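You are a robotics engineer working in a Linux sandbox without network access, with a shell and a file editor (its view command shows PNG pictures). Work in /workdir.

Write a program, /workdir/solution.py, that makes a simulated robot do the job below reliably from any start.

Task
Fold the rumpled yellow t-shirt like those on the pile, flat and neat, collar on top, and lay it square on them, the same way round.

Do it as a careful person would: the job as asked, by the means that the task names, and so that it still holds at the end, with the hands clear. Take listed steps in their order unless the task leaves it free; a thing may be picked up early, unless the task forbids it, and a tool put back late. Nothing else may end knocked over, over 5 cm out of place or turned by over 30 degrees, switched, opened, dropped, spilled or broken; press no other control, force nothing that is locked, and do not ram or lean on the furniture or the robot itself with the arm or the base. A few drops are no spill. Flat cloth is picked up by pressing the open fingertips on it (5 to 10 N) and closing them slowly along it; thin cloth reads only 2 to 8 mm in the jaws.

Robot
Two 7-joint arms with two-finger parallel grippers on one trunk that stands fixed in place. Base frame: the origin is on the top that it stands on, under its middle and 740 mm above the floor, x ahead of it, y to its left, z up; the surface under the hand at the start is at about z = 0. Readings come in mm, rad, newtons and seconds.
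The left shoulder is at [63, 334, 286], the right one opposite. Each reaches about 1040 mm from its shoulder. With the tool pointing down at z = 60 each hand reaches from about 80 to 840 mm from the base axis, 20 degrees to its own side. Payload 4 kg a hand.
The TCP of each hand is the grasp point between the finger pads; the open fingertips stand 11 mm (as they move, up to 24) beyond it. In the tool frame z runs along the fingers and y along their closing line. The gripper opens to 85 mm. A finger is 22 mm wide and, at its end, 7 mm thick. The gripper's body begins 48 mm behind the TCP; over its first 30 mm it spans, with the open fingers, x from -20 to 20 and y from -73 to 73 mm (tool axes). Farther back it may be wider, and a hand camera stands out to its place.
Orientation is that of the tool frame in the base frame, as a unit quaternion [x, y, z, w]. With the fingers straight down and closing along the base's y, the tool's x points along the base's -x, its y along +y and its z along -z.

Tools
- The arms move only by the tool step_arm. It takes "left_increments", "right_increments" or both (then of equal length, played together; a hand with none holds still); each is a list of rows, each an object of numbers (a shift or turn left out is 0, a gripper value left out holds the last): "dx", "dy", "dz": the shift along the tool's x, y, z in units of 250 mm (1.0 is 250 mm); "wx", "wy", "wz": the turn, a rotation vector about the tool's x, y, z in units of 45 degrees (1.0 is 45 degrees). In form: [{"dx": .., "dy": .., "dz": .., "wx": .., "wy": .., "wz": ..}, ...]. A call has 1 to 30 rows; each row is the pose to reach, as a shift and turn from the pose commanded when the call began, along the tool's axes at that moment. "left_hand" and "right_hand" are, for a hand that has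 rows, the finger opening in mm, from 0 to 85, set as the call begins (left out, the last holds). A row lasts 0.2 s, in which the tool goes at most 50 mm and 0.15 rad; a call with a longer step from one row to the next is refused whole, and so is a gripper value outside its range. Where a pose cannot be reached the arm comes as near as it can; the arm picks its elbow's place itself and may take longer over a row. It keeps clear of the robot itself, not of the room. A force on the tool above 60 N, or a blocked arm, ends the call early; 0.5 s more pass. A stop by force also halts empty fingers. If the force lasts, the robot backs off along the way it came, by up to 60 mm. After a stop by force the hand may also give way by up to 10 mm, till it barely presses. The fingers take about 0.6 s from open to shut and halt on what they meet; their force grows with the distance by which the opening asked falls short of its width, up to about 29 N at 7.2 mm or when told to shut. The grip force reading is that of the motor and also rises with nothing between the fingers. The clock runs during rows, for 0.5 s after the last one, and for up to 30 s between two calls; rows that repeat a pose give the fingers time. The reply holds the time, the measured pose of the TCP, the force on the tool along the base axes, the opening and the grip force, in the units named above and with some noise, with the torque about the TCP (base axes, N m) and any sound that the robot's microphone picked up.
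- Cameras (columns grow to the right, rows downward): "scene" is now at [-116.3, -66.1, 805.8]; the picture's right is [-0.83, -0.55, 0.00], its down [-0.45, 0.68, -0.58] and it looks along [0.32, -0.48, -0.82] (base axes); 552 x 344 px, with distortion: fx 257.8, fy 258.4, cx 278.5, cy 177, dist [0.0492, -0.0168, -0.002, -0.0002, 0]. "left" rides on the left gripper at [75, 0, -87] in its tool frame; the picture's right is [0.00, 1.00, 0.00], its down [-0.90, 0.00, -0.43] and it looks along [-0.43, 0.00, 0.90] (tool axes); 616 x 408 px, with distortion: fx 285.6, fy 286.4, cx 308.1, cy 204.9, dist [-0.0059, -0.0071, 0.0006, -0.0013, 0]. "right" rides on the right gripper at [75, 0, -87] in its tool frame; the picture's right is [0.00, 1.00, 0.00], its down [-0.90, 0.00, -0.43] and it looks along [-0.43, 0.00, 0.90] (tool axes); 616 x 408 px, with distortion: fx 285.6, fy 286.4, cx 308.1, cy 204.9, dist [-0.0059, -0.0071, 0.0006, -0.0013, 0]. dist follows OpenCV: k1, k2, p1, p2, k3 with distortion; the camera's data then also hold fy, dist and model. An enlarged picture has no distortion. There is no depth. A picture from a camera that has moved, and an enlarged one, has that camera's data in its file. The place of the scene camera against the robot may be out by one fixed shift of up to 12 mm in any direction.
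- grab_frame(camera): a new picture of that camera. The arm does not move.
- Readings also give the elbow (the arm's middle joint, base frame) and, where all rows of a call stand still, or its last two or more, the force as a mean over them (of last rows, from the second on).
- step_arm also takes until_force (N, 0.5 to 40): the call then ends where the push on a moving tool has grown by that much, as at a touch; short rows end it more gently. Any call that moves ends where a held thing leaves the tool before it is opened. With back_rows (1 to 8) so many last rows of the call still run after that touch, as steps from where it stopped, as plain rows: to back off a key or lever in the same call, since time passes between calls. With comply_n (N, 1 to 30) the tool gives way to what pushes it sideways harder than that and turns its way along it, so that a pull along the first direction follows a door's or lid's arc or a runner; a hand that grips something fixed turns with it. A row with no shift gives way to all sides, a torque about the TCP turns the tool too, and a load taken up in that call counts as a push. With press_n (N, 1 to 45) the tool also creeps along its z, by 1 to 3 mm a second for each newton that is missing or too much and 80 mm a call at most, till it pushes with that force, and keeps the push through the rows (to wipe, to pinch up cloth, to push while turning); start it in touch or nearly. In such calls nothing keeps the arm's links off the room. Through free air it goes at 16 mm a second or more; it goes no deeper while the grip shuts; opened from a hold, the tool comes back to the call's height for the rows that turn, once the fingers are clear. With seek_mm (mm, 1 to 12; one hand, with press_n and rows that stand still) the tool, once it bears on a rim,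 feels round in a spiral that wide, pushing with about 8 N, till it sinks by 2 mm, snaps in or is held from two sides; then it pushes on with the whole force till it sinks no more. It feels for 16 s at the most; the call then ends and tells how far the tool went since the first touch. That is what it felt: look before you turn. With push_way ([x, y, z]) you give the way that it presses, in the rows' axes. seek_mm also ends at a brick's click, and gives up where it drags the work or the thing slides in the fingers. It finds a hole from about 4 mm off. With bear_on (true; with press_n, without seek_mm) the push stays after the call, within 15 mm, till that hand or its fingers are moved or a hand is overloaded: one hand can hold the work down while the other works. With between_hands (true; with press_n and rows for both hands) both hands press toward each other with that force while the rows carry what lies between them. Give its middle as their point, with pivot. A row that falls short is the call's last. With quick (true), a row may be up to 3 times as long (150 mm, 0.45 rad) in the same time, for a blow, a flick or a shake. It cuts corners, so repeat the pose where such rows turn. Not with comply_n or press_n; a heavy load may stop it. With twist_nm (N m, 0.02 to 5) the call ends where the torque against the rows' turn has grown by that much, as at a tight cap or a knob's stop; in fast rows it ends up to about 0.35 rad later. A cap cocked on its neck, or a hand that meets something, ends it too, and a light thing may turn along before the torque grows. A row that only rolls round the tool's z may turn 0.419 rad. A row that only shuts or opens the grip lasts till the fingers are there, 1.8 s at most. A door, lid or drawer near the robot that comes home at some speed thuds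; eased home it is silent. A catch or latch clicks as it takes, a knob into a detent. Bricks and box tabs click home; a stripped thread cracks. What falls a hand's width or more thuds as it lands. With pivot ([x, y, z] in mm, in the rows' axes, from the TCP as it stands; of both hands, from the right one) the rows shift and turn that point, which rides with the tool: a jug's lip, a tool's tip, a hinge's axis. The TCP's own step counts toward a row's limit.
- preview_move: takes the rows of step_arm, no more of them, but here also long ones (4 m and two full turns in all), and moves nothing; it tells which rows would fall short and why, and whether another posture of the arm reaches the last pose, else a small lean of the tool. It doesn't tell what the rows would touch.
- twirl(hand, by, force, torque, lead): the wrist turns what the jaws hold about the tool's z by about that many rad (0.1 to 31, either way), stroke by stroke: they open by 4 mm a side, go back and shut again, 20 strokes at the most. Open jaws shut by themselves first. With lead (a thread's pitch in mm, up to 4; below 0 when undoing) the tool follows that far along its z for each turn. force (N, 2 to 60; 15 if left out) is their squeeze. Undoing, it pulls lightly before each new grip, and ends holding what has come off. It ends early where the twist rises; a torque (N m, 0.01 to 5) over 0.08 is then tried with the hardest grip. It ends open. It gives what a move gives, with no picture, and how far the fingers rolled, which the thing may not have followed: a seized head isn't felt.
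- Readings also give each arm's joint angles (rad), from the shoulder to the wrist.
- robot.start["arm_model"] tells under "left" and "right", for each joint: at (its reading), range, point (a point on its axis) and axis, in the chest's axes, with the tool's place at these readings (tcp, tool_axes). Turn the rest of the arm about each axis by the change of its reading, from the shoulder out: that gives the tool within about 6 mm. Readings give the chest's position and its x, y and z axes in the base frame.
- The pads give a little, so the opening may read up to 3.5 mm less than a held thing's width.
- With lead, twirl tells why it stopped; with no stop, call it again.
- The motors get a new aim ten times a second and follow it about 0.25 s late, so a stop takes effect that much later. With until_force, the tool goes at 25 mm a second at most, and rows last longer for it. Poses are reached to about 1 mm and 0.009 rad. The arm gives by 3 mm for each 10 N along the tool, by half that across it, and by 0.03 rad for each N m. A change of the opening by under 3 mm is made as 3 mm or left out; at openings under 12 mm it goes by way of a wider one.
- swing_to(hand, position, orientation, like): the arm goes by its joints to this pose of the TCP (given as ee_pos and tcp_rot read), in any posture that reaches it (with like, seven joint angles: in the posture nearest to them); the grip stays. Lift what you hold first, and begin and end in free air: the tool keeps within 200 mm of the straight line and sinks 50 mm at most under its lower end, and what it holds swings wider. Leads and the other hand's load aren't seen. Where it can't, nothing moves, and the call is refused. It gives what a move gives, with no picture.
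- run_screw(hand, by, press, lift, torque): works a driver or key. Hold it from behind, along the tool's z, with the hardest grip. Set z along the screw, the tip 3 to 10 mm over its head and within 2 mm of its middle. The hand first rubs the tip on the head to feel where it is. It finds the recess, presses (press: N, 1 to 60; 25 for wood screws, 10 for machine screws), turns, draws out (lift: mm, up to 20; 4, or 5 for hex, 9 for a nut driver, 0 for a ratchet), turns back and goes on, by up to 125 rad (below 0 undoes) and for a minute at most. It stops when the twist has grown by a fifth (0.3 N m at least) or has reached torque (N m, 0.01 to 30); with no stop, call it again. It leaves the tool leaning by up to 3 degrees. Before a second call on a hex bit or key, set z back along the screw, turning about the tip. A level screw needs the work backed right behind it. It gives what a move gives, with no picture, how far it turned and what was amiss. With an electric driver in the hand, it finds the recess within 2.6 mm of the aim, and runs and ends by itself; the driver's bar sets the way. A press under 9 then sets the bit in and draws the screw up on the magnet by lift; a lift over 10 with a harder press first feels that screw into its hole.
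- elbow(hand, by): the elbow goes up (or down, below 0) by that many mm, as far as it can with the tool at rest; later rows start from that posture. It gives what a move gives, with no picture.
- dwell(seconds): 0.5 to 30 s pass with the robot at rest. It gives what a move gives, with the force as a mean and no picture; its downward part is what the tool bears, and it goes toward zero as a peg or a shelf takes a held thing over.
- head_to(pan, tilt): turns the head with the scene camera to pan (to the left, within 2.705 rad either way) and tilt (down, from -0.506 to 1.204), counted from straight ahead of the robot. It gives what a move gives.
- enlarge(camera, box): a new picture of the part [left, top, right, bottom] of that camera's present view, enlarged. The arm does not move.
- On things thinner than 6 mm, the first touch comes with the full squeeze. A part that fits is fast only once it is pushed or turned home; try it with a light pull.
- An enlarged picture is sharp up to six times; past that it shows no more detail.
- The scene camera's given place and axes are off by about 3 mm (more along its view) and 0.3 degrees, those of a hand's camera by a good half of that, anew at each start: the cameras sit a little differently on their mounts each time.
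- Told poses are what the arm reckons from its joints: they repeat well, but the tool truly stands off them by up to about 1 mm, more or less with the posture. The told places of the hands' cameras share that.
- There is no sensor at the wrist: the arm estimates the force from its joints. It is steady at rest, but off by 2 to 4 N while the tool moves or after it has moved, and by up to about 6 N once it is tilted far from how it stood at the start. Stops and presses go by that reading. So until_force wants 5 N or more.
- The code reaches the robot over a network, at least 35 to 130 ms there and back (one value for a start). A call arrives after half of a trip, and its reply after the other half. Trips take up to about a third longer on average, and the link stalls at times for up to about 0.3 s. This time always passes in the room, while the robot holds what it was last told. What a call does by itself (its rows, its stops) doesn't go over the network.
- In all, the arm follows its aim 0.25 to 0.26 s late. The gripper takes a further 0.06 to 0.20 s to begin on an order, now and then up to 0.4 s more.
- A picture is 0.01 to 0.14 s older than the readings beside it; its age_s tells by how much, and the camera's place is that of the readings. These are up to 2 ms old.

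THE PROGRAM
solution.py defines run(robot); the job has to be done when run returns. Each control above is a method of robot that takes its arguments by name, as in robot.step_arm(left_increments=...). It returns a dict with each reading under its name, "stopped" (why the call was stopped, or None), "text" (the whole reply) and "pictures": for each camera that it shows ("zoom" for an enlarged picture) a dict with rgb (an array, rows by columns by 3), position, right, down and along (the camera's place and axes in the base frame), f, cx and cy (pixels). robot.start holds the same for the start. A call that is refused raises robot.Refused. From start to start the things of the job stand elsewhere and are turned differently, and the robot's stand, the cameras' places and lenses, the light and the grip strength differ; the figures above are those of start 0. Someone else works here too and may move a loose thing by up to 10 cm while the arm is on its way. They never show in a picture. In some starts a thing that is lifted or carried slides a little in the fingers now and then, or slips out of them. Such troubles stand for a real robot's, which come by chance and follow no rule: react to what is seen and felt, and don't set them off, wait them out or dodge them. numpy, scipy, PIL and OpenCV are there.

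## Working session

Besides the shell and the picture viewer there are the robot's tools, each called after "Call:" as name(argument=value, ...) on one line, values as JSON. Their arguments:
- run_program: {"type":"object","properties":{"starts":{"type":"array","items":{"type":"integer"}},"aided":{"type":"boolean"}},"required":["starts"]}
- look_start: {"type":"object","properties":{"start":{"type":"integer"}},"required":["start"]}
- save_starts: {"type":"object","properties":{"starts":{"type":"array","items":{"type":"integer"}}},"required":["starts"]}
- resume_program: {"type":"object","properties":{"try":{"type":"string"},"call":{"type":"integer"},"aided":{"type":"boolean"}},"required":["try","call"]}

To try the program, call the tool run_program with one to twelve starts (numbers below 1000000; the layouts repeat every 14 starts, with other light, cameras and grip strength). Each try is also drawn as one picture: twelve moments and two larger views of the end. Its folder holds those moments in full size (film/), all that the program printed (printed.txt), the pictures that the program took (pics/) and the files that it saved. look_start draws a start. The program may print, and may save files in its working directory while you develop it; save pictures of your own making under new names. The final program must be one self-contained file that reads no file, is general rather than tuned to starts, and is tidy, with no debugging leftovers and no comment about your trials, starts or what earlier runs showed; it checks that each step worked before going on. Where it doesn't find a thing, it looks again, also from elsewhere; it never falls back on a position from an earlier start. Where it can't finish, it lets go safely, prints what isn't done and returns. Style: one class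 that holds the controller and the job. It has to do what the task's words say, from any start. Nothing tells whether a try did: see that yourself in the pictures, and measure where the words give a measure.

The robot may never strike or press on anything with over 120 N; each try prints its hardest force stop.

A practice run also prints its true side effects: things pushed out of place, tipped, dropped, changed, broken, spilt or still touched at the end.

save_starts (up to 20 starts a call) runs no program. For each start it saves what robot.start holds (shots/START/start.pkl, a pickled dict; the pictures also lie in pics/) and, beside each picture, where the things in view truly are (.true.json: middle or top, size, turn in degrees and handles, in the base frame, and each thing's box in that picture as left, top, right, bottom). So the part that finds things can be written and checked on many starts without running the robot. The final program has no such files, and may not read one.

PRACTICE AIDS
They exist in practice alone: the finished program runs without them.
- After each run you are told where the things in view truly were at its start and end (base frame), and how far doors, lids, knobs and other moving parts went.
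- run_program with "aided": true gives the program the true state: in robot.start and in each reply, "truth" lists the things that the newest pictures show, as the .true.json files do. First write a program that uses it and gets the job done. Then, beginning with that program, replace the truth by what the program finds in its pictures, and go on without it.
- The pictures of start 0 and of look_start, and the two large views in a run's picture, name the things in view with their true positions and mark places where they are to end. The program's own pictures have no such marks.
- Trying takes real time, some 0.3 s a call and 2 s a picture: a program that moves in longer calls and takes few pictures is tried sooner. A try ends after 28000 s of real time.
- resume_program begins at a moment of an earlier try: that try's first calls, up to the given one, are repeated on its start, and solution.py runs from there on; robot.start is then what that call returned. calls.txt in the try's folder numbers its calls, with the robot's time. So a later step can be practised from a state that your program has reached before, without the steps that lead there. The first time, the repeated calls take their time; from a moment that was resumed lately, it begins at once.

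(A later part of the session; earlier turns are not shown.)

View /workdir/v/s.png

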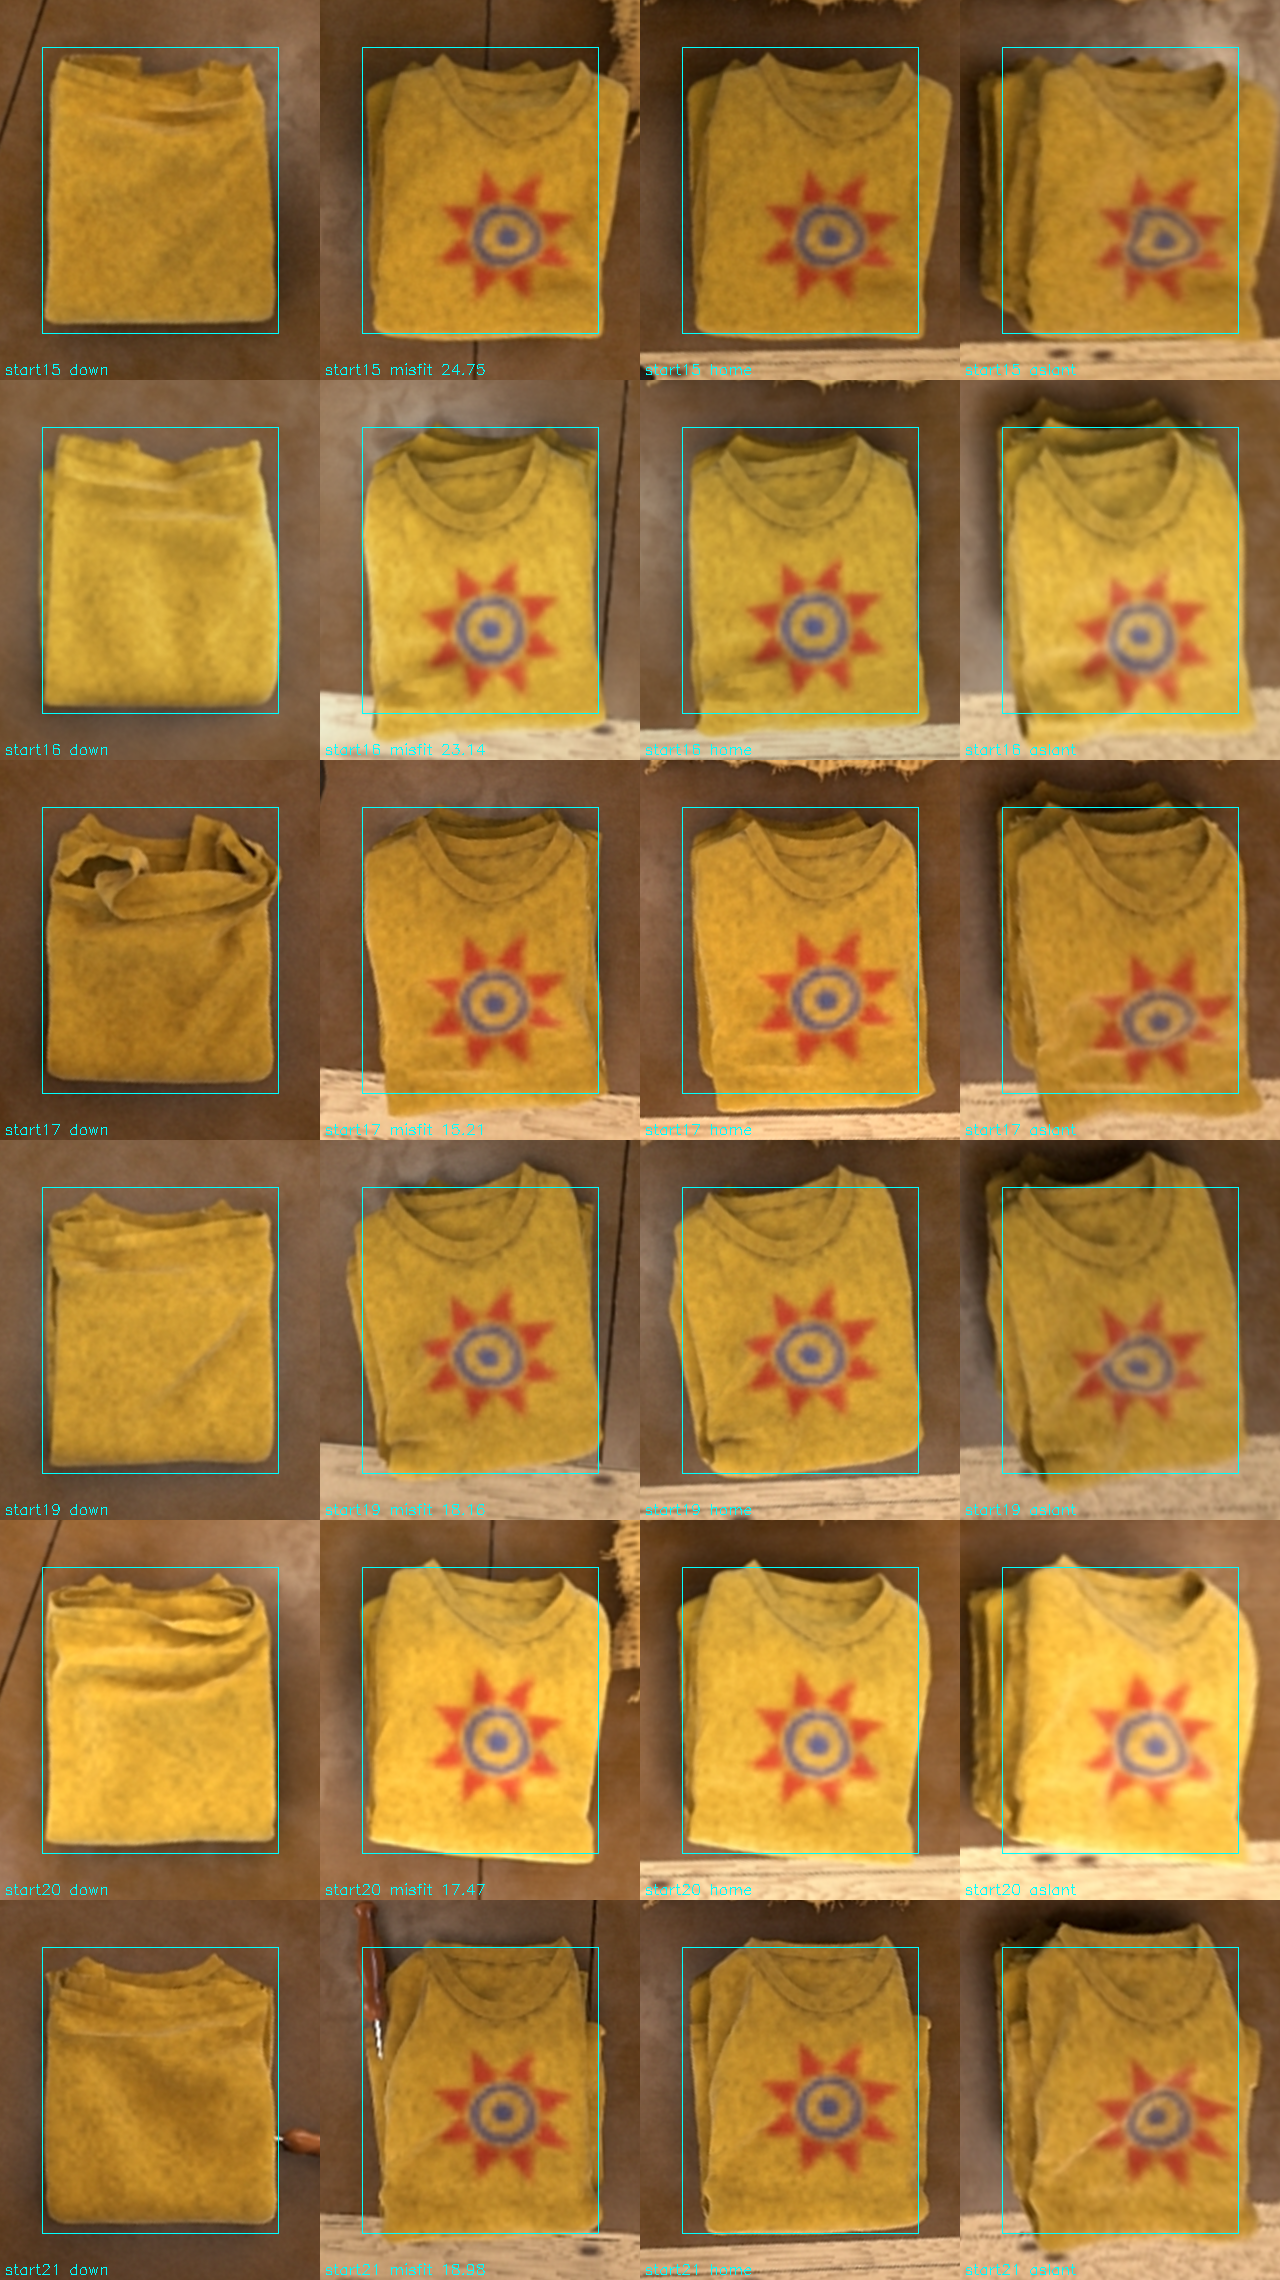

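```bash
cd /workdir; for r in 18 22 27; do echo "=== $r"; grep -n -B9 -E 'TROUBLE in (pinch|finish_lay)' runs/033_start$r/log.txt | cut -c1-420; done
```

```text
=== 18
319-   < lift 262.49
320-[467s 2340r] > lay_down (262.49, 390, ((0.10, -1.47), (0.39, -1.18), (0.69, -0.88), (0.98, -0.59), (1.28, -0.29), (1.57, 0.00), (1.86, 0.29), (2.16, 0.59), (2.45, 0.88)), 1)
321-[467s 2341r] > finish_lay ({cost=42.57}, [210.6  -34.04])
322-  #174 [471.6] step 30 {} |l [16, -157, 447] F=[0.8, 1.4, 1.6] w=3.9 g=3.6 j=[1.6, 0.1, -0.4, 1.4, 0.6, 1.3, -1.9] |r [242, -305, 447] F=[1.3, -2.4, -0.7] w=2.3 g=32.9 j=[1.1, -0.4, 0.5, 1.7, 0.2, 1.8, 1.6] 
323-    NOTE ["left hand out of reach, approached as far as the arm can: row 13 (row 13: the arm would meet the robot's body; short by 17.0 mm and 0.087 rad)"]
324-  #175 [473.2] step 18 {} |l [16, -157, 447] F=[0.9, 1.3, 1.6] w=3.9 g=3.6 j=[1.6, 0.1, -0.4, 1.4, 0.6, 1.3, -1.9] |r [239, -309, 447] F=[0.8, -1.9, 1.4] w=2.3 g=33.1 j=[1.1, -0.4, 0.5, 1.7, 0.2, 1.8, 1.6] 
325-    NOTE ["left hand out of reach, approached as far as the arm can: row 1 (row 1: the arm would meet the robot's body; short by 18.0 mm and 0.105 rad)"]
326-  #176 [474.0] step 18 {} |l [16, -157, 447] F=[1.0, 1.3, 1.6] w=3.9 g=4.0 j=[1.6, 0.1, -0.4, 1.4, 0.6, 1.3, -1.9] |r [238, -313, 447] F=[0.2, -1.1, -0.8] w=2.3 g=32.7 j=[1.1, -0.4, 0.5, 1.7, 0.2, 1.8, 1.6] 
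327-    NOTE ["left hand out of reach, approached as far as the arm can: row 1 (row 1: the arm would meet the robot's body; short by 18.0 mm and 0.105 rad)"]
328:  TROUBLE in finish_lay an arm was held up
=== 22
168-   < choose_pair {cost=7.25}
169-[239s 907r] > lift ({cost=7.25}, 38, 6)
170-[239s 907r] > pinch ({cost=7.25}, 38)
171-  #95 [246.2] swin 0 {'hand': 'left'} |l [165, 178, 540] F=[0.4, -0.3, -0.3] w=40.3 g=0.1 j=[1.3, -0.4, -0.0, 1.4, 0.3, 1.9, -1.3] 
172-  #96 [250.7] swin 0 {'hand': 'right'} |r [67, -146, 540] F=[0.3, 2.4, 1.3] w=85.0 g=0.1 j=[1.4, -0.4, -0.0, 1.4, -0.1, 1.8, -1.3] 
173-  #97 [253.7] step 6 {'quick': True, 'left_hand': 38.0, 'right_hand': 38.0} |l [270, 37, 108] F=[-1.3, 1.2, -0.5] w=37.4 g=0.0 j=[1.2, 0.4, 0.3, 2.1, -0.2, 0.7, -0.7] |r [75, -152, 108] F=[-0.8, 1.7, 2.2] w=38.5 g=0.0 j=[1.0, 0.3, 0.1, 2.5, -0.5, 0.7, -0.3] 
174-  #98 [255.0] step 3 {} |l [270, 38, 28] F=[0.4, -0.5, -0.8] w=37.4 g=0.1 j=[1.1, 0.6, 0.2, 2.2, -0.3, 0.4, -0.7] |r [76, -152, 28] F=[-1.4, 0.0, 4.8] w=38.5 g=0.2 j=[0.9, 0.7, -0.0, 2.5, -0.7, 0.5, -0.0] 
175-  #99 [256.3] step 3 {'press_n': 7} |l [270, 37, 24] F=[-1.3, 0.3, 8.1] w=38.2 g=1.1 j=[1.1, 0.6, 0.2, 2.2, -0.3, 0.4, -0.6] |r [76, -152, 28] F=[-0.2, 0.3, 6.9] w=38.9 g=0.8 j=[0.9, 0.7, -0.0, 2.5, -0.7, 0.5, -0.0] 
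176-  #100 [257.7] step 2 {'press_n': 7, 'left_hand': 0.0, 'right_hand': 0.0} |l [270, 36, 26] F=[0.1, -0.5, 6.9] w=0.0 g=18.7 j=[1.1, 0.6, 0.2, 2.2, -0.3, 0.4, -0.6] |r [76, -151, 29] F=[-1.2, 3.5, 8.9] w=4.3 g=23.8 j=[0.9, 0.7, -0.0, 2.5, -0.7, 0.5, -0.0] 
177:  TROUBLE in pinch a pinch did not catch the cloth
--
300-  #165 [409.7] swin 0 {'hand': 'left'} |l [70, 146, 540] F=[0.4, -0.1, -0.1] w=85.3 g=0.1 j=[1.4, -0.4, -0.0, 1.4, -0.0, 1.8, -0.1] 
301-  #166 [413.8] swin 0 {'hand': 'right'} |r [200, -210, 540] F=[0.0, 1.8, 1.0] w=40.0 g=0.0 j=[0.3, -0.4, 0.0, 1.4, -0.2, 1.9, -0.9] 
302-  #167 [416.4] step 5 {'quick': True, 'left_hand': 32.0, 'right_hand': 32.0} |l [77, 29, 109] F=[0.8, 1.8, 0.0] w=32.0 g=0.1 j=[1.5, 0.7, 0.1, 1.7, -0.1, 1.3, 0.0] |r [232, -181, 108] F=[1.3, 1.9, 0.5] w=32.0 g=0.1 j=[0.3, 0.3, -0.2, 2.4, -0.1, 0.6, -0.9] 
303-  #168 [417.4] step 3 {} |l [77, 29, 70] F=[-0.1, 1.9, -1.2] w=32.0 g=0.1 j=[1.5, 0.8, 0.1, 1.7, -0.1, 1.2, 0.0] |r [234, -180, 54] F=[-0.7, 1.2, 2.2] w=32.0 g=0.0 j=[0.3, 0.5, -0.3, 2.4, -0.1, 0.3, -0.9] 
304-    NOTE ["left hand out of reach, approached as far as the arm can: row 2 (row 2: the arm would meet the robot's body; short by 13.0 mm and 0.0 rad)"]
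305-  #169 [418.2] step 2 {} |l [77, 29, 70] F=[-0.1, 2.0, -1.2] w=32.0 g=0.1 j=[1.5, 0.8, 0.1, 1.7, -0.1, 1.2, 0.0] |r [234, -181, 41] F=[-0.4, 0.5, 2.2] w=32.0 g=0.1 j=[0.3, 0.5, -0.3, 2.5, -0.1, 0.3, -0.9] 
306-    NOTE ["left hand out of reach, approached as far as the arm can: row 1 (row 1: the arm would meet the robot's body; short by 21.0 mm and 0.0 rad)"]
307-  #170 [419.1] step 2 {} |l [77, 29, 70] F=[0.0, 2.0, -1.2] w=32.0 g=0.0 j=[1.5, 0.8, 0.1, 1.7, -0.1, 1.2, 0.0] |r [234, -180, 35] F=[1.0, 2.6, 3.1] w=32.0 g=0.0 j=[0.3, 0.6, -0.3, 2.4, -0.1, 0.3, -0.9] 
308-    NOTE ["left hand out of reach, approached as far as the arm can: row 1 (row 1: the arm would meet the robot's body; short by 21.0 mm and 0.0 rad)"]
309:  TROUBLE in pinch an arm was held up
--
332-  #180 [439.2] swin 0 {'hand': 'right'} |r [197, -207, 540] F=[0.1, 0.6, 1.4] w=40.0 g=0.1 j=[0.3, -0.4, -0.0, 1.4, -0.2, 1.9, -0.9] 
333-  #181 [441.6] step 5 {'quick': True, 'left_hand': 32.0, 'right_hand': 32.0} |l [75, 32, 115] F=[0.1, 1.1, 0.3] w=31.7 g=0.1 j=[1.6, 0.7, 0.2, 1.7, -0.2, 1.4, 0.1] |r [230, -179, 108] F=[-0.4, 2.3, 0.1] w=32.0 g=0.0 j=[0.3, 0.3, -0.2, 2.4, -0.2, 0.6, -0.8] 
334-    NOTE ["left hand out of reach, approached as far as the arm can: row 5 (row 5: the arm would meet the robot's body; short by 7.0 mm and 0.035 rad)"]
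335-  #182 [442.7] step 3 {} |l [75, 31, 78] F=[-0.3, 1.9, -2.1] w=31.7 g=0.0 j=[1.6, 0.8, 0.2, 1.7, -0.2, 1.3, 0.1] |r [230, -179, 55] F=[-0.1, 1.9, 1.9] w=32.0 g=0.1 j=[0.3, 0.5, -0.2, 2.4, -0.2, 0.4, -0.8] 
336-    NOTE ["left hand out of reach, approached as far as the arm can: row 2 (row 2: the arm would meet the robot's body; short by 16.0 mm and 0.0 rad)"]
337-  #183 [443.5] step 2 {} |l [75, 31, 78] F=[-0.4, 1.8, -2.0] w=31.7 g=0.1 j=[1.6, 0.8, 0.2, 1.7, -0.2, 1.3, 0.1] |r [231, -178, 41] F=[0.5, 0.8, 2.3] w=32.0 g=0.1 j=[0.3, 0.5, -0.2, 2.4, -0.2, 0.3, -0.8] 
338-    NOTE ["left hand out of reach, approached as far as the arm can: row 1 (row 1: the arm would meet the robot's body; short by 25.0 mm and 0.017 rad)"]
339-  #184 [444.3] step 2 {} |l [75, 31, 78] F=[-0.3, 1.8, -1.9] w=31.7 g=0.0 j=[1.6, 0.8, 0.2, 1.7, -0.2, 1.3, 0.1] |r [230, -179, 35] F=[0.0, 1.3, 2.6] w=32.0 g=0.1 j=[0.3, 0.5, -0.2, 2.5, -0.2, 0.3, -0.8] 
340-    NOTE ["left hand out of reach, approached as far as the arm can: row 1 (row 1: the arm would meet the robot's body; short by 25.0 mm and 0.017 rad)"]
341:  TROUBLE in pinch an arm was held up
=== 27
320-[416s 1744r] > pinch ({cost=75.59}, 32)
321-  #176 [419.0] swin 0 {'hand': 'left'} |l [244, 336, 540] F=[-1.2, 1.4, -1.2] w=85.3 g=0.0 j=[-0.1, -0.4, 0.0, 1.4, -0.0, 1.8, 0.2] 
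322-  #177 [424.0] swin 0 {'hand': 'right'} |r [107, -152, 540] F=[0.6, -0.3, -0.9] w=39.9 g=0.1 j=[1.1, -0.4, 0.0, 1.4, -0.1, 1.9, -1.3] 
323-  #178 [428.1] step 9 {'quick': True, 'left_hand': 32.0, 'right_hand': 32.0} |l [529, 347, 109] F=[-0.7, 1.5, 0.3] w=31.9 g=0.0 j=[-0.1, 0.5, -0.1, 2.0, -0.1, 0.4, 0.2] |r [244, 382, 118] F=[0.1, -0.4, 1.2] w=31.9 g=0.0 j=[1.3, 1.4, -0.1, 0.0, -0.1, 1.7, -1.4] 
324-    NOTE ['right hand out of reach, approached as far as the arm can: row 9 (row 9: joint 4 at its end (1 is at the shoulder); short by 11.0 mm and 0.07 rad)']
325-  #179 [428.9] step 1 {'quick': True, 'left_hand': 32.0, 'right_hand': 32.0} |l [529, 346, 108] F=[-0.4, 1.2, 0.1] w=31.9 g=0.2 j=[-0.1, 0.5, -0.1, 2.0, -0.1, 0.4, 0.3] |r [244, 381, 118] F=[-0.9, 1.1, -0.6] w=31.9 g=0.1 j=[1.3, 1.4, -0.0, 0.0, -0.0, 1.7, -1.4] 
326-    NOTE ['right hand out of reach, approached as far as the arm can: row 1 (row 1: joint 4 at its end (1 is at the shoulder); short by 9.0 mm and 0.052 rad)']
327-  #180 [429.6] step 1 {'quick': True, 'left_hand': 32.0, 'right_hand': 32.0} |l [529, 347, 108] F=[0.0, 0.8, 0.2] w=31.9 g=0.2 j=[-0.1, 0.5, -0.1, 2.0, -0.1, 0.4, 0.2] |r [244, 381, 116] F=[-0.4, 1.0, -0.8] w=31.9 g=0.1 j=[1.3, 1.4, -0.0, 0.0, -0.0, 1.7, -1.4] 
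328-    NOTE ['right hand out of reach, approached as far as the arm can: row 1 (row 1: joint 4 at its end (1 is at the shoulder); short by 9.0 mm and 0.052 rad)']
329:  TROUBLE in pinch an arm was held up
```

```bash
cd /workdir; for r in 15 20 16 17 19 21; do echo "=== $r"; sed -n '/> turn_over/,/> misfit/p' runs/033_start$r/log.txt | grep -vE 'swin|quick|press_n.: 7\}' | sed -E 's/F=\[[^]]*\] //g; s/ g=[0-9.]+//g' | cut -c1-260; grep -B30 '> turn_over' runs/033_start$r/log.txt | grep -E 'state|TRUTH pile.*31.0' | tail -2| cut -c1-220; grep -A22 '> misfit' runs/033_start$r/log.txt | grep TRUTH | head -3; done
```

```text
=== 15
[668s 2526r] > turn_over ({area=35988.00 box=((310.49, -138.06), (184.39, 213.00), 17.53) middle=[ 311.64 -132.64] squareness=0.92 ink=0.00}, [ 310.49 -138.06   -1.26])
[668s 2527r] > pinch ({cost=53.56}, 44)
  #255 [680.8] step 3 {} |l [358, -27, 28] w=44.5 j=[0.9, 0.8, 0.4, 1.8, -0.8, 0.8, -0.3] |r [208, -76, 28] w=44.5 j=[1.4, 0.6, 0.1, 2.4, 0.8, 0.2, -1.8] 
  #257 [684.5] step 2 {'press_n': 7, 'left_hand': 0.0, 'right_hand': 0.0} |l [358, -29, 29] w=7.6 j=[0.9, 0.8, 0.4, 1.8, -0.8, 0.8, -0.3] |r [209, -78, 31] w=8.0 j=[1.4, 0.6, 0.1, 2.4, 0.8, 0.2, -1.8] 
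   poses {'left': array([357.51, -26.83,  28.  ,   3.45,  -0.23,  -0.2 ]), 'right': array([208.84, -76.31,  28.  ,   3.45,   0.24,  -0.05])}
  #258 [689.8] step 23 {} |l [513, -370, 142] w=7.2 j=[0.9, 1.2, 0.3, 0.6, -0.8, 1.0, -0.6] |r [360, -390, 148] w=7.2 j=[1.5, -0.4, 1.8, 2.4, 0.4, 0.4, 0.0] 
  #259 [692.2] step 4 {} |l [512, -424, 98] w=7.2 j=[1.0, 1.3, 0.4, 0.5, -0.7, 0.9, -0.7] |r [362, -445, 105] w=7.2 j=[1.7, -0.5, 2.1, 2.4, 0.6, 0.3, 0.1] 
  #260 [694.4] step 2 {'left_hand': 26.0, 'right_hand': 26.0} |l [511, -424, 99] w=26.2 j=[1.0, 1.3, 0.4, 0.5, -0.7, 0.9, -0.7] |r [361, -445, 105] w=25.8 j=[1.7, -0.5, 2.1, 2.4, 0.6, 0.3, 0.1] 
  #261 [695.8] step 3 {} |l [509, -425, 179] w=26.2 j=[1.2, 1.1, 0.5, 0.6, -0.7, 0.8, -0.8] |r [362, -445, 185] w=25.8 j=[1.3, -0.4, 1.6, 2.3, 0.3, 0.6, 0.2] 
[700s 2695r] > misfit ()
    TRUTH pile [437.0, -373.0, 31.0] 2.0
   state namespace(frame=array([ 438.11, -376.59,    1.61]), size=array([184.41, 222.74]), top=35.57721326821491, ink=4948.0, emblem=array([  0.97, -36.44])) [244.   168.    -1.31] [306.   2.]
    TRUTH [[394, -306, 51], [512, -294, 43], [500, -356, 52], [394, -350, 58]] [458, -277, 44] 0.27 81.0
    TRUTH pile [437.0, -373.0, 31.0] 2.0
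    TRUTH pile [439.0, -368.0, 10.0] 1.0
=== 20
[543s 1813r] > turn_over ({area=35676.00 box=((313.04, -80.74), (183.48, 214.96), 19.60) middle=[310.42 -70.93] squareness=0.90 ink=0.00}, [313.04 -80.74  -1.23])
[543s 1814r] > pinch ({cost=49.66}, 44)
  #214 [555.6] step 3 {} |l [354, 31, 29] w=43.7 j=[0.8, 0.7, 0.3, 2.0, -0.7, 0.7, -0.3] |r [207, -24, 28] w=44.5 j=[1.4, 0.6, -0.0, 2.3, 1.0, 0.4, -2.1] 
  #216 [559.3] step 2 {'press_n': 7, 'left_hand': 0.0, 'right_hand': 0.0} |l [355, 29, 30] w=9.2 j=[0.8, 0.7, 0.3, 2.0, -0.7, 0.7, -0.3] |r [208, -24, 28] w=5.6 j=[1.4, 0.6, -0.0, 2.3, 1.0, 0.4, -2.0] 
   poses {'left': array([354.1 ,  31.52,  28.  ,   3.48,  -0.16,  -0.18]), 'right': array([207.18, -23.08,  28.  ,   3.48,   0.3 ,  -0.02])}
  #217 [565.2] step 22 {} |l [499, -342, 142] w=8.4 j=[1.0, 1.2, 0.3, 0.5, -0.6, 1.2, -0.8] |r [347, -364, 143] w=5.6 j=[0.2, 0.1, 0.7, 2.5, -0.8, 0.5, 1.2] 
  #218 [566.6] step 4 {} |l [501, -395, 98] w=8.4 j=[1.0, 1.2, 0.3, 0.5, -0.7, 1.0, -0.7] |r [348, -418, 99] w=5.6 j=[-0.1, 0.3, 0.6, 2.5, -1.2, 0.6, 1.8] 
  #219 [568.0] step 2 {'left_hand': 26.0, 'right_hand': 26.0} |l [501, -394, 98] w=26.3 j=[1.0, 1.2, 0.3, 0.5, -0.7, 1.0, -0.7] |r [348, -418, 99] w=26.3 j=[-0.1, 0.3, 0.6, 2.5, -1.2, 0.5, 1.8] 
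  #220 [569.5] step 3 {} |l [498, -395, 177] w=26.3 j=[1.0, 1.1, 0.3, 0.7, -0.6, 0.9, -0.7] |r [349, -418, 180] w=26.3 j=[0.1, 0.1, 0.8, 2.4, -0.6, 0.7, 1.1] 
[575s 2029r] > misfit ()
    TRUTH pile [429.0, -345.0, 31.0] 2.0
   state namespace(frame=array([ 425.41, -345.71,    1.61]), size=array([187., 225.]), top=32.46917988043661, ink=4828.0, emblem=array([ -0.6 , -36.85])) [214.   216.    -1.25] [306.  -2.]
    TRUTH [[383, -269, 48], [481, -296, 51], [461, -342, 47], [376, -312, 61]] [442, -241, 43] 0.28 78.0
    TRUTH pile [429.0, -345.0, 31.0] 2.0
    TRUTH pile [432.0, -338.0, 10.0] 1.0
=== 16
[512s 1797r] > turn_over ({area=37268.00 box=((456.15, 190.07), (214.75, 190.48), 32.23) middle=[451.33 191.08] squareness=0.91 ink=0.00}, [456.15 190.07   0.56])
[512s 1797r] > pinch ({cost=52.34}, 44)
  #208 [526.6] step 3 {} |l [338, 203, 28] w=43.9 j=[0.8, 0.6, 0.4, 2.3, -0.2, 0.3, 0.7] |r [426, 68, 28] w=43.9 j=[0.6, 0.8, 0.1, 1.7, -0.9, 0.7, -0.8] 
  #210 [533.5] step 2 {'press_n': 7, 'left_hand': 0.0, 'right_hand': 0.0} |l [340, 203, 32] w=7.9 j=[0.8, 0.6, 0.4, 2.3, -0.2, 0.3, 0.7] |r [426, 72, 27] w=7.9 j=[0.6, 0.9, 0.1, 1.7, -1.0, 0.7, -0.8] 
  #211 [534.7] step 3 {} |l [339, 203, 34] w=7.7 j=[0.8, 0.6, 0.4, 2.3, -0.2, 0.3, 0.7] |r [425, 72, 28] w=7.9 j=[0.6, 0.9, 0.1, 1.7, -0.9, 0.7, -0.8] 
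   poses {'left': array([338.21, 203.17,  28.  ,   2.13,   0.06,   0.12]), 'right': array([426.16,  67.74,  28.  ,   2.13,  -0.16,   0.48])}
  #212 [540.0] step 24 {} |l [700, 418, 145] w=7.2 j=[-0.1, 0.9, 0.3, 1.1, -0.4, 1.1, 1.9] |r [706, 253, 142] w=7.7 j=[0.9, 1.2, 0.5, 0.6, -0.6, 0.8, -2.0] 
  #213 [541.4] step 4 {} |l [754, 422, 101] w=7.2 j=[-0.1, 1.1, 0.3, 0.8, -0.4, 1.2, 1.9] |r [757, 258, 98] w=7.7 j=[0.8, 1.3, 0.5, 0.6, -0.6, 0.6, -2.0] 
  #214 [542.8] step 2 {'left_hand': 26.0, 'right_hand': 26.0} |l [754, 422, 101] w=25.9 j=[-0.1, 1.1, 0.3, 0.8, -0.4, 1.2, 1.9] |r [758, 258, 99] w=25.7 j=[0.8, 1.3, 0.5, 0.6, -0.6, 0.6, -2.0] 
  #215 [543.9] step 3 {} |l [754, 423, 181] w=25.9 j=[-0.1, 1.0, 0.3, 0.7, -0.4, 1.4, 1.8] |r [758, 258, 179] w=25.7 j=[0.8, 1.2, 0.6, 0.5, -0.6, 0.8, -2.1] 
[548s 2100r] > misfit ()
    TRUTH pile [696.0, 336.0, 31.0] 95.0
   state namespace(frame=array([699.06, 337.81,  -3.06]), size=array([186.36, 224.1 ]), top=35.95936299090864, ink=5212.0, emblem=array([  0.82, -37.1 ])) [186.    24.     0.56] [398. 128.]
    TRUTH [[638, 279, 59], [630, 364, 47], [672, 382, 51], [739, 296, 59]] [607, 320, 44] 0.27 78.0
    TRUTH pile [696.0, 336.0, 31.0] 95.0
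    TRUTH pile [683.0, 341.0, 10.0] 93.0
=== 17
[625s 2275r] > turn_over ({area=34480.00 box=((409.89, 195.08), (210.62, 180.86), 42.84) middle=[405.78 189.7 ] squareness=0.91 ink=0.00}, [409.89 195.08   0.75])
[625s 2275r] > pinch ({cost=52.59}, 44)
  #260 [637.8] step 3 {} |l [298, 186, 28] w=43.9 j=[0.8, 0.6, 0.2, 2.4, 0.1, 0.3, 0.0] |r [399, 74, 28] w=43.9 j=[0.7, 0.9, 0.1, 1.7, -0.9, 0.8, -0.7] 
  #262 [640.8] step 2 {'press_n': 7, 'left_hand': 0.0, 'right_hand': 0.0} |l [299, 187, 30] w=6.8 j=[0.8, 0.6, 0.2, 2.4, 0.1, 0.3, 0.0] |r [399, 76, 27] w=6.8 j=[0.7, 0.9, 0.1, 1.7, -0.9, 0.8, -0.7] 
   poses {'left': array([297.08, 187.21,  28.  ,   2.32,   0.04,   0.13]), 'right': array([399.66,  73.96,  28.  ,   2.32,  -0.25,   0.44])}
  #263 [647.2] step 24 {} |l [708, 317, 150] w=6.5 j=[-0.2, 1.0, -0.3, 0.8, -0.0, 1.4, 1.5] |r [716, 163, 150] w=6.5 j=[0.7, 1.2, 0.6, 0.5, -0.6, 1.1, -1.9] 
  #264 [648.8] step 4 {} |l [759, 322, 106] w=6.5 j=[-0.3, 1.1, -0.4, 0.8, -0.0, 1.1, 1.6] |r [768, 169, 107] w=6.5 j=[0.7, 1.3, 0.6, 0.5, -0.6, 0.9, -1.9] 
  #265 [650.9] step 2 {'left_hand': 26.0, 'right_hand': 26.0} |l [759, 322, 105] w=26.4 j=[-0.3, 1.1, -0.4, 0.8, -0.0, 1.1, 1.6] |r [768, 169, 106] w=25.6 j=[0.7, 1.3, 0.6, 0.5, -0.6, 0.9, -1.9] 
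  #266 [652.1] step 3 {} |l [760, 318, 185] w=26.4 j=[-0.1, 1.0, -0.3, 0.7, 0.1, 1.3, 1.4] |r [769, 166, 186] w=25.6 j=[0.7, 1.1, 0.5, 0.6, -0.7, 0.9, -1.8] 
[656s 2427r] > misfit ()
    TRUTH pile [702.0, 235.0, 31.0] 95.0
   state namespace(frame=array([706.88, 238.38,  -3.04]), size=array([184.63, 222.7 ]), top=38.86666148094561, ink=5272.0, emblem=array([  1.81, -37.83])) [182.    -8.     0.69] [396. 132.]
    TRUTH [[647, 160, 50], [632, 276, 45], [715, 276, 63], [701, 194, 63]] [611, 235, 44] 0.26 86.0
    TRUTH pile [702.0, 235.0, 31.0] 95.0
    TRUTH pile [688.0, 241.0, 10.0] 93.0
=== 19
[481s 1640r] > turn_over ({area=35332.00 box=((465.35, 173.11), (215.06, 181.11), 35.54) middle=[459. 168.] squareness=0.91 ink=0.00}, [465.35 173.11   0.62])
[481s 1640r] > pinch ({cost=58.62}, 44)
  #193 [496.2] step 3 {} |l [349, 176, 28] w=44.0 j=[0.8, 0.6, 0.3, 2.3, -0.1, 0.2, 0.5] |r [439, 56, 29] w=43.5 j=[0.7, 0.8, 0.2, 1.7, -0.8, 0.7, -0.9] 
  #195 [499.3] step 2 {'press_n': 7, 'left_hand': 0.0, 'right_hand': 0.0} |l [352, 176, 30] w=8.5 j=[0.8, 0.6, 0.3, 2.3, -0.1, 0.2, 0.5] |r [440, 58, 28] w=8.0 j=[0.7, 0.8, 0.2, 1.7, -0.8, 0.7, -0.9] 
   poses {'left': array([348.69, 176.55,  28.  ,   2.19,   0.1 ,   0.07]), 'right': array([439.05,  55.24,  28.  ,   2.19,  -0.11,   0.35])}
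  #196 [506.0] step 25 {} |l [696, 408, 141] w=7.5 j=[-0.3, 0.9, -0.2, 1.1, -0.0, 1.1, 1.7] |r [706, 253, 139] w=7.2 j=[0.9, 1.2, 0.5, 0.7, -0.7, 0.8, -1.9] 
  #197 [507.3] step 4 {} |l [751, 414, 98] w=7.5 j=[-0.3, 1.1, -0.2, 0.8, 0.0, 1.1, 1.7] |r [758, 258, 96] w=7.2 j=[0.8, 1.3, 0.5, 0.6, -0.6, 0.6, -2.0] 
  #198 [509.5] step 2 {'left_hand': 26.0, 'right_hand': 26.0} |l [751, 414, 97] w=25.5 j=[-0.3, 1.1, -0.2, 0.8, 0.0, 1.1, 1.7] |r [757, 258, 96] w=26.0 j=[0.8, 1.3, 0.5, 0.6, -0.6, 0.6, -2.0] 
  #199 [511.5] step 3 {} |l [752, 414, 176] w=25.5 j=[-0.3, 1.0, -0.2, 0.7, 0.0, 1.3, 1.6] |r [758, 258, 176] w=26.0 j=[0.8, 1.2, 0.6, 0.5, -0.6, 0.8, -2.0] 
[514s 1905r] > misfit ()
    TRUTH pile [700.0, 331.0, 31.0] 95.0
   state namespace(frame=array([699.39, 331.64,  -3.04]), size=array([186.59, 224.4 ]), top=31.908777407758752, ink=5300.0, emblem=array([  1.06, -37.86])) [198.   24.    0.5] [396. 132.]
    TRUTH [[643, 263, 51], [624, 369, 47], [640, 363, 60], [706, 308, 50]] [593, 309, 43] 0.28 85.0
    TRUTH pile [700.0, 331.0, 31.0] 95.0
    TRUTH pile [685.0, 336.0, 10.0] 93.0
=== 21
[664s 2650r] > turn_over ({area=36204.00 box=((440.19, 180.97), (212.46, 185.00), 34.62) middle=[435.15 175.46] squareness=0.92 ink=0.00}, [440.19 180.97   0.6 ])
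[664s 2651r] > pinch ({cost=53.12}, 44)
  #276 [678.1] step 3 {} |l [323, 192, 28] w=44.0 j=[0.8, 0.6, 0.3, 2.4, -0.2, 0.2, 0.6] |r [410, 62, 28] w=44.3 j=[0.8, 0.8, 0.2, 1.8, -0.8, 0.6, -1.0] 
  #278 [681.2] step 2 {'press_n': 7, 'left_hand': 0.0, 'right_hand': 0.0} |l [324, 191, 31] w=8.1 j=[0.8, 0.6, 0.3, 2.4, -0.2, 0.2, 0.6] |r [412, 65, 27] w=7.1 j=[0.8, 0.8, 0.2, 1.8, -0.8, 0.6, -1.0] 
   poses {'left': array([322.77, 191.21,  28.  ,   2.18,   0.1 ,   0.07]), 'right': array([410.63,  62.5 ,  28.  ,   2.18,  -0.06,   0.3 ])}
  #279 [687.5] step 24 {} |l [652, 438, 148] w=6.8 j=[-0.2, 0.9, 0.1, 1.1, -0.2, 1.3, 1.8] |r [659, 276, 145] w=6.8 j=[0.9, 1.2, 0.5, 0.5, -0.7, 1.0, -2.0] 
  #280 [689.0] step 4 {} |l [707, 443, 105] w=6.8 j=[-0.2, 1.1, 0.1, 0.8, -0.2, 1.4, 1.8] |r [711, 280, 103] w=6.8 j=[0.9, 1.3, 0.5, 0.5, -0.7, 0.8, -2.0] 
  #281 [691.1] step 2 {'left_hand': 26.0, 'right_hand': 26.0} |l [707, 443, 106] w=26.0 j=[-0.2, 1.1, 0.1, 0.8, -0.2, 1.4, 1.8] |r [711, 280, 102] w=26.0 j=[0.9, 1.3, 0.5, 0.5, -0.7, 0.8, -2.0] 
  #282 [692.4] step 3 {} |l [708, 443, 186] w=26.0 j=[-0.2, 1.0, 0.1, 0.6, -0.2, 1.5, 1.7] |r [709, 280, 182] w=25.7 j=[1.0, 1.1, 0.6, 0.7, -0.6, 0.7, -2.0] 
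[696s 2817r] > misfit ()
    TRUTH pile [649.0, 358.0, 31.0] 94.0
   state namespace(frame=array([651.97, 357.83,  -3.06]), size=array([183., 221.]), top=38.57507424242317, ink=5096.0, emblem=array([ -0.64, -37.39])) [182.    -8.     0.69] [394. 140.]
    TRUTH [[596, 305, 45], [586, 427, 61], [631, 411, 51], [644, 309, 50]] [531, 363, 41] 0.28 83.0
    TRUTH pile [649.0, 358.0, 31.0] 94.0
    TRUTH pile [637.0, 359.0, 10.0] 93.0
```

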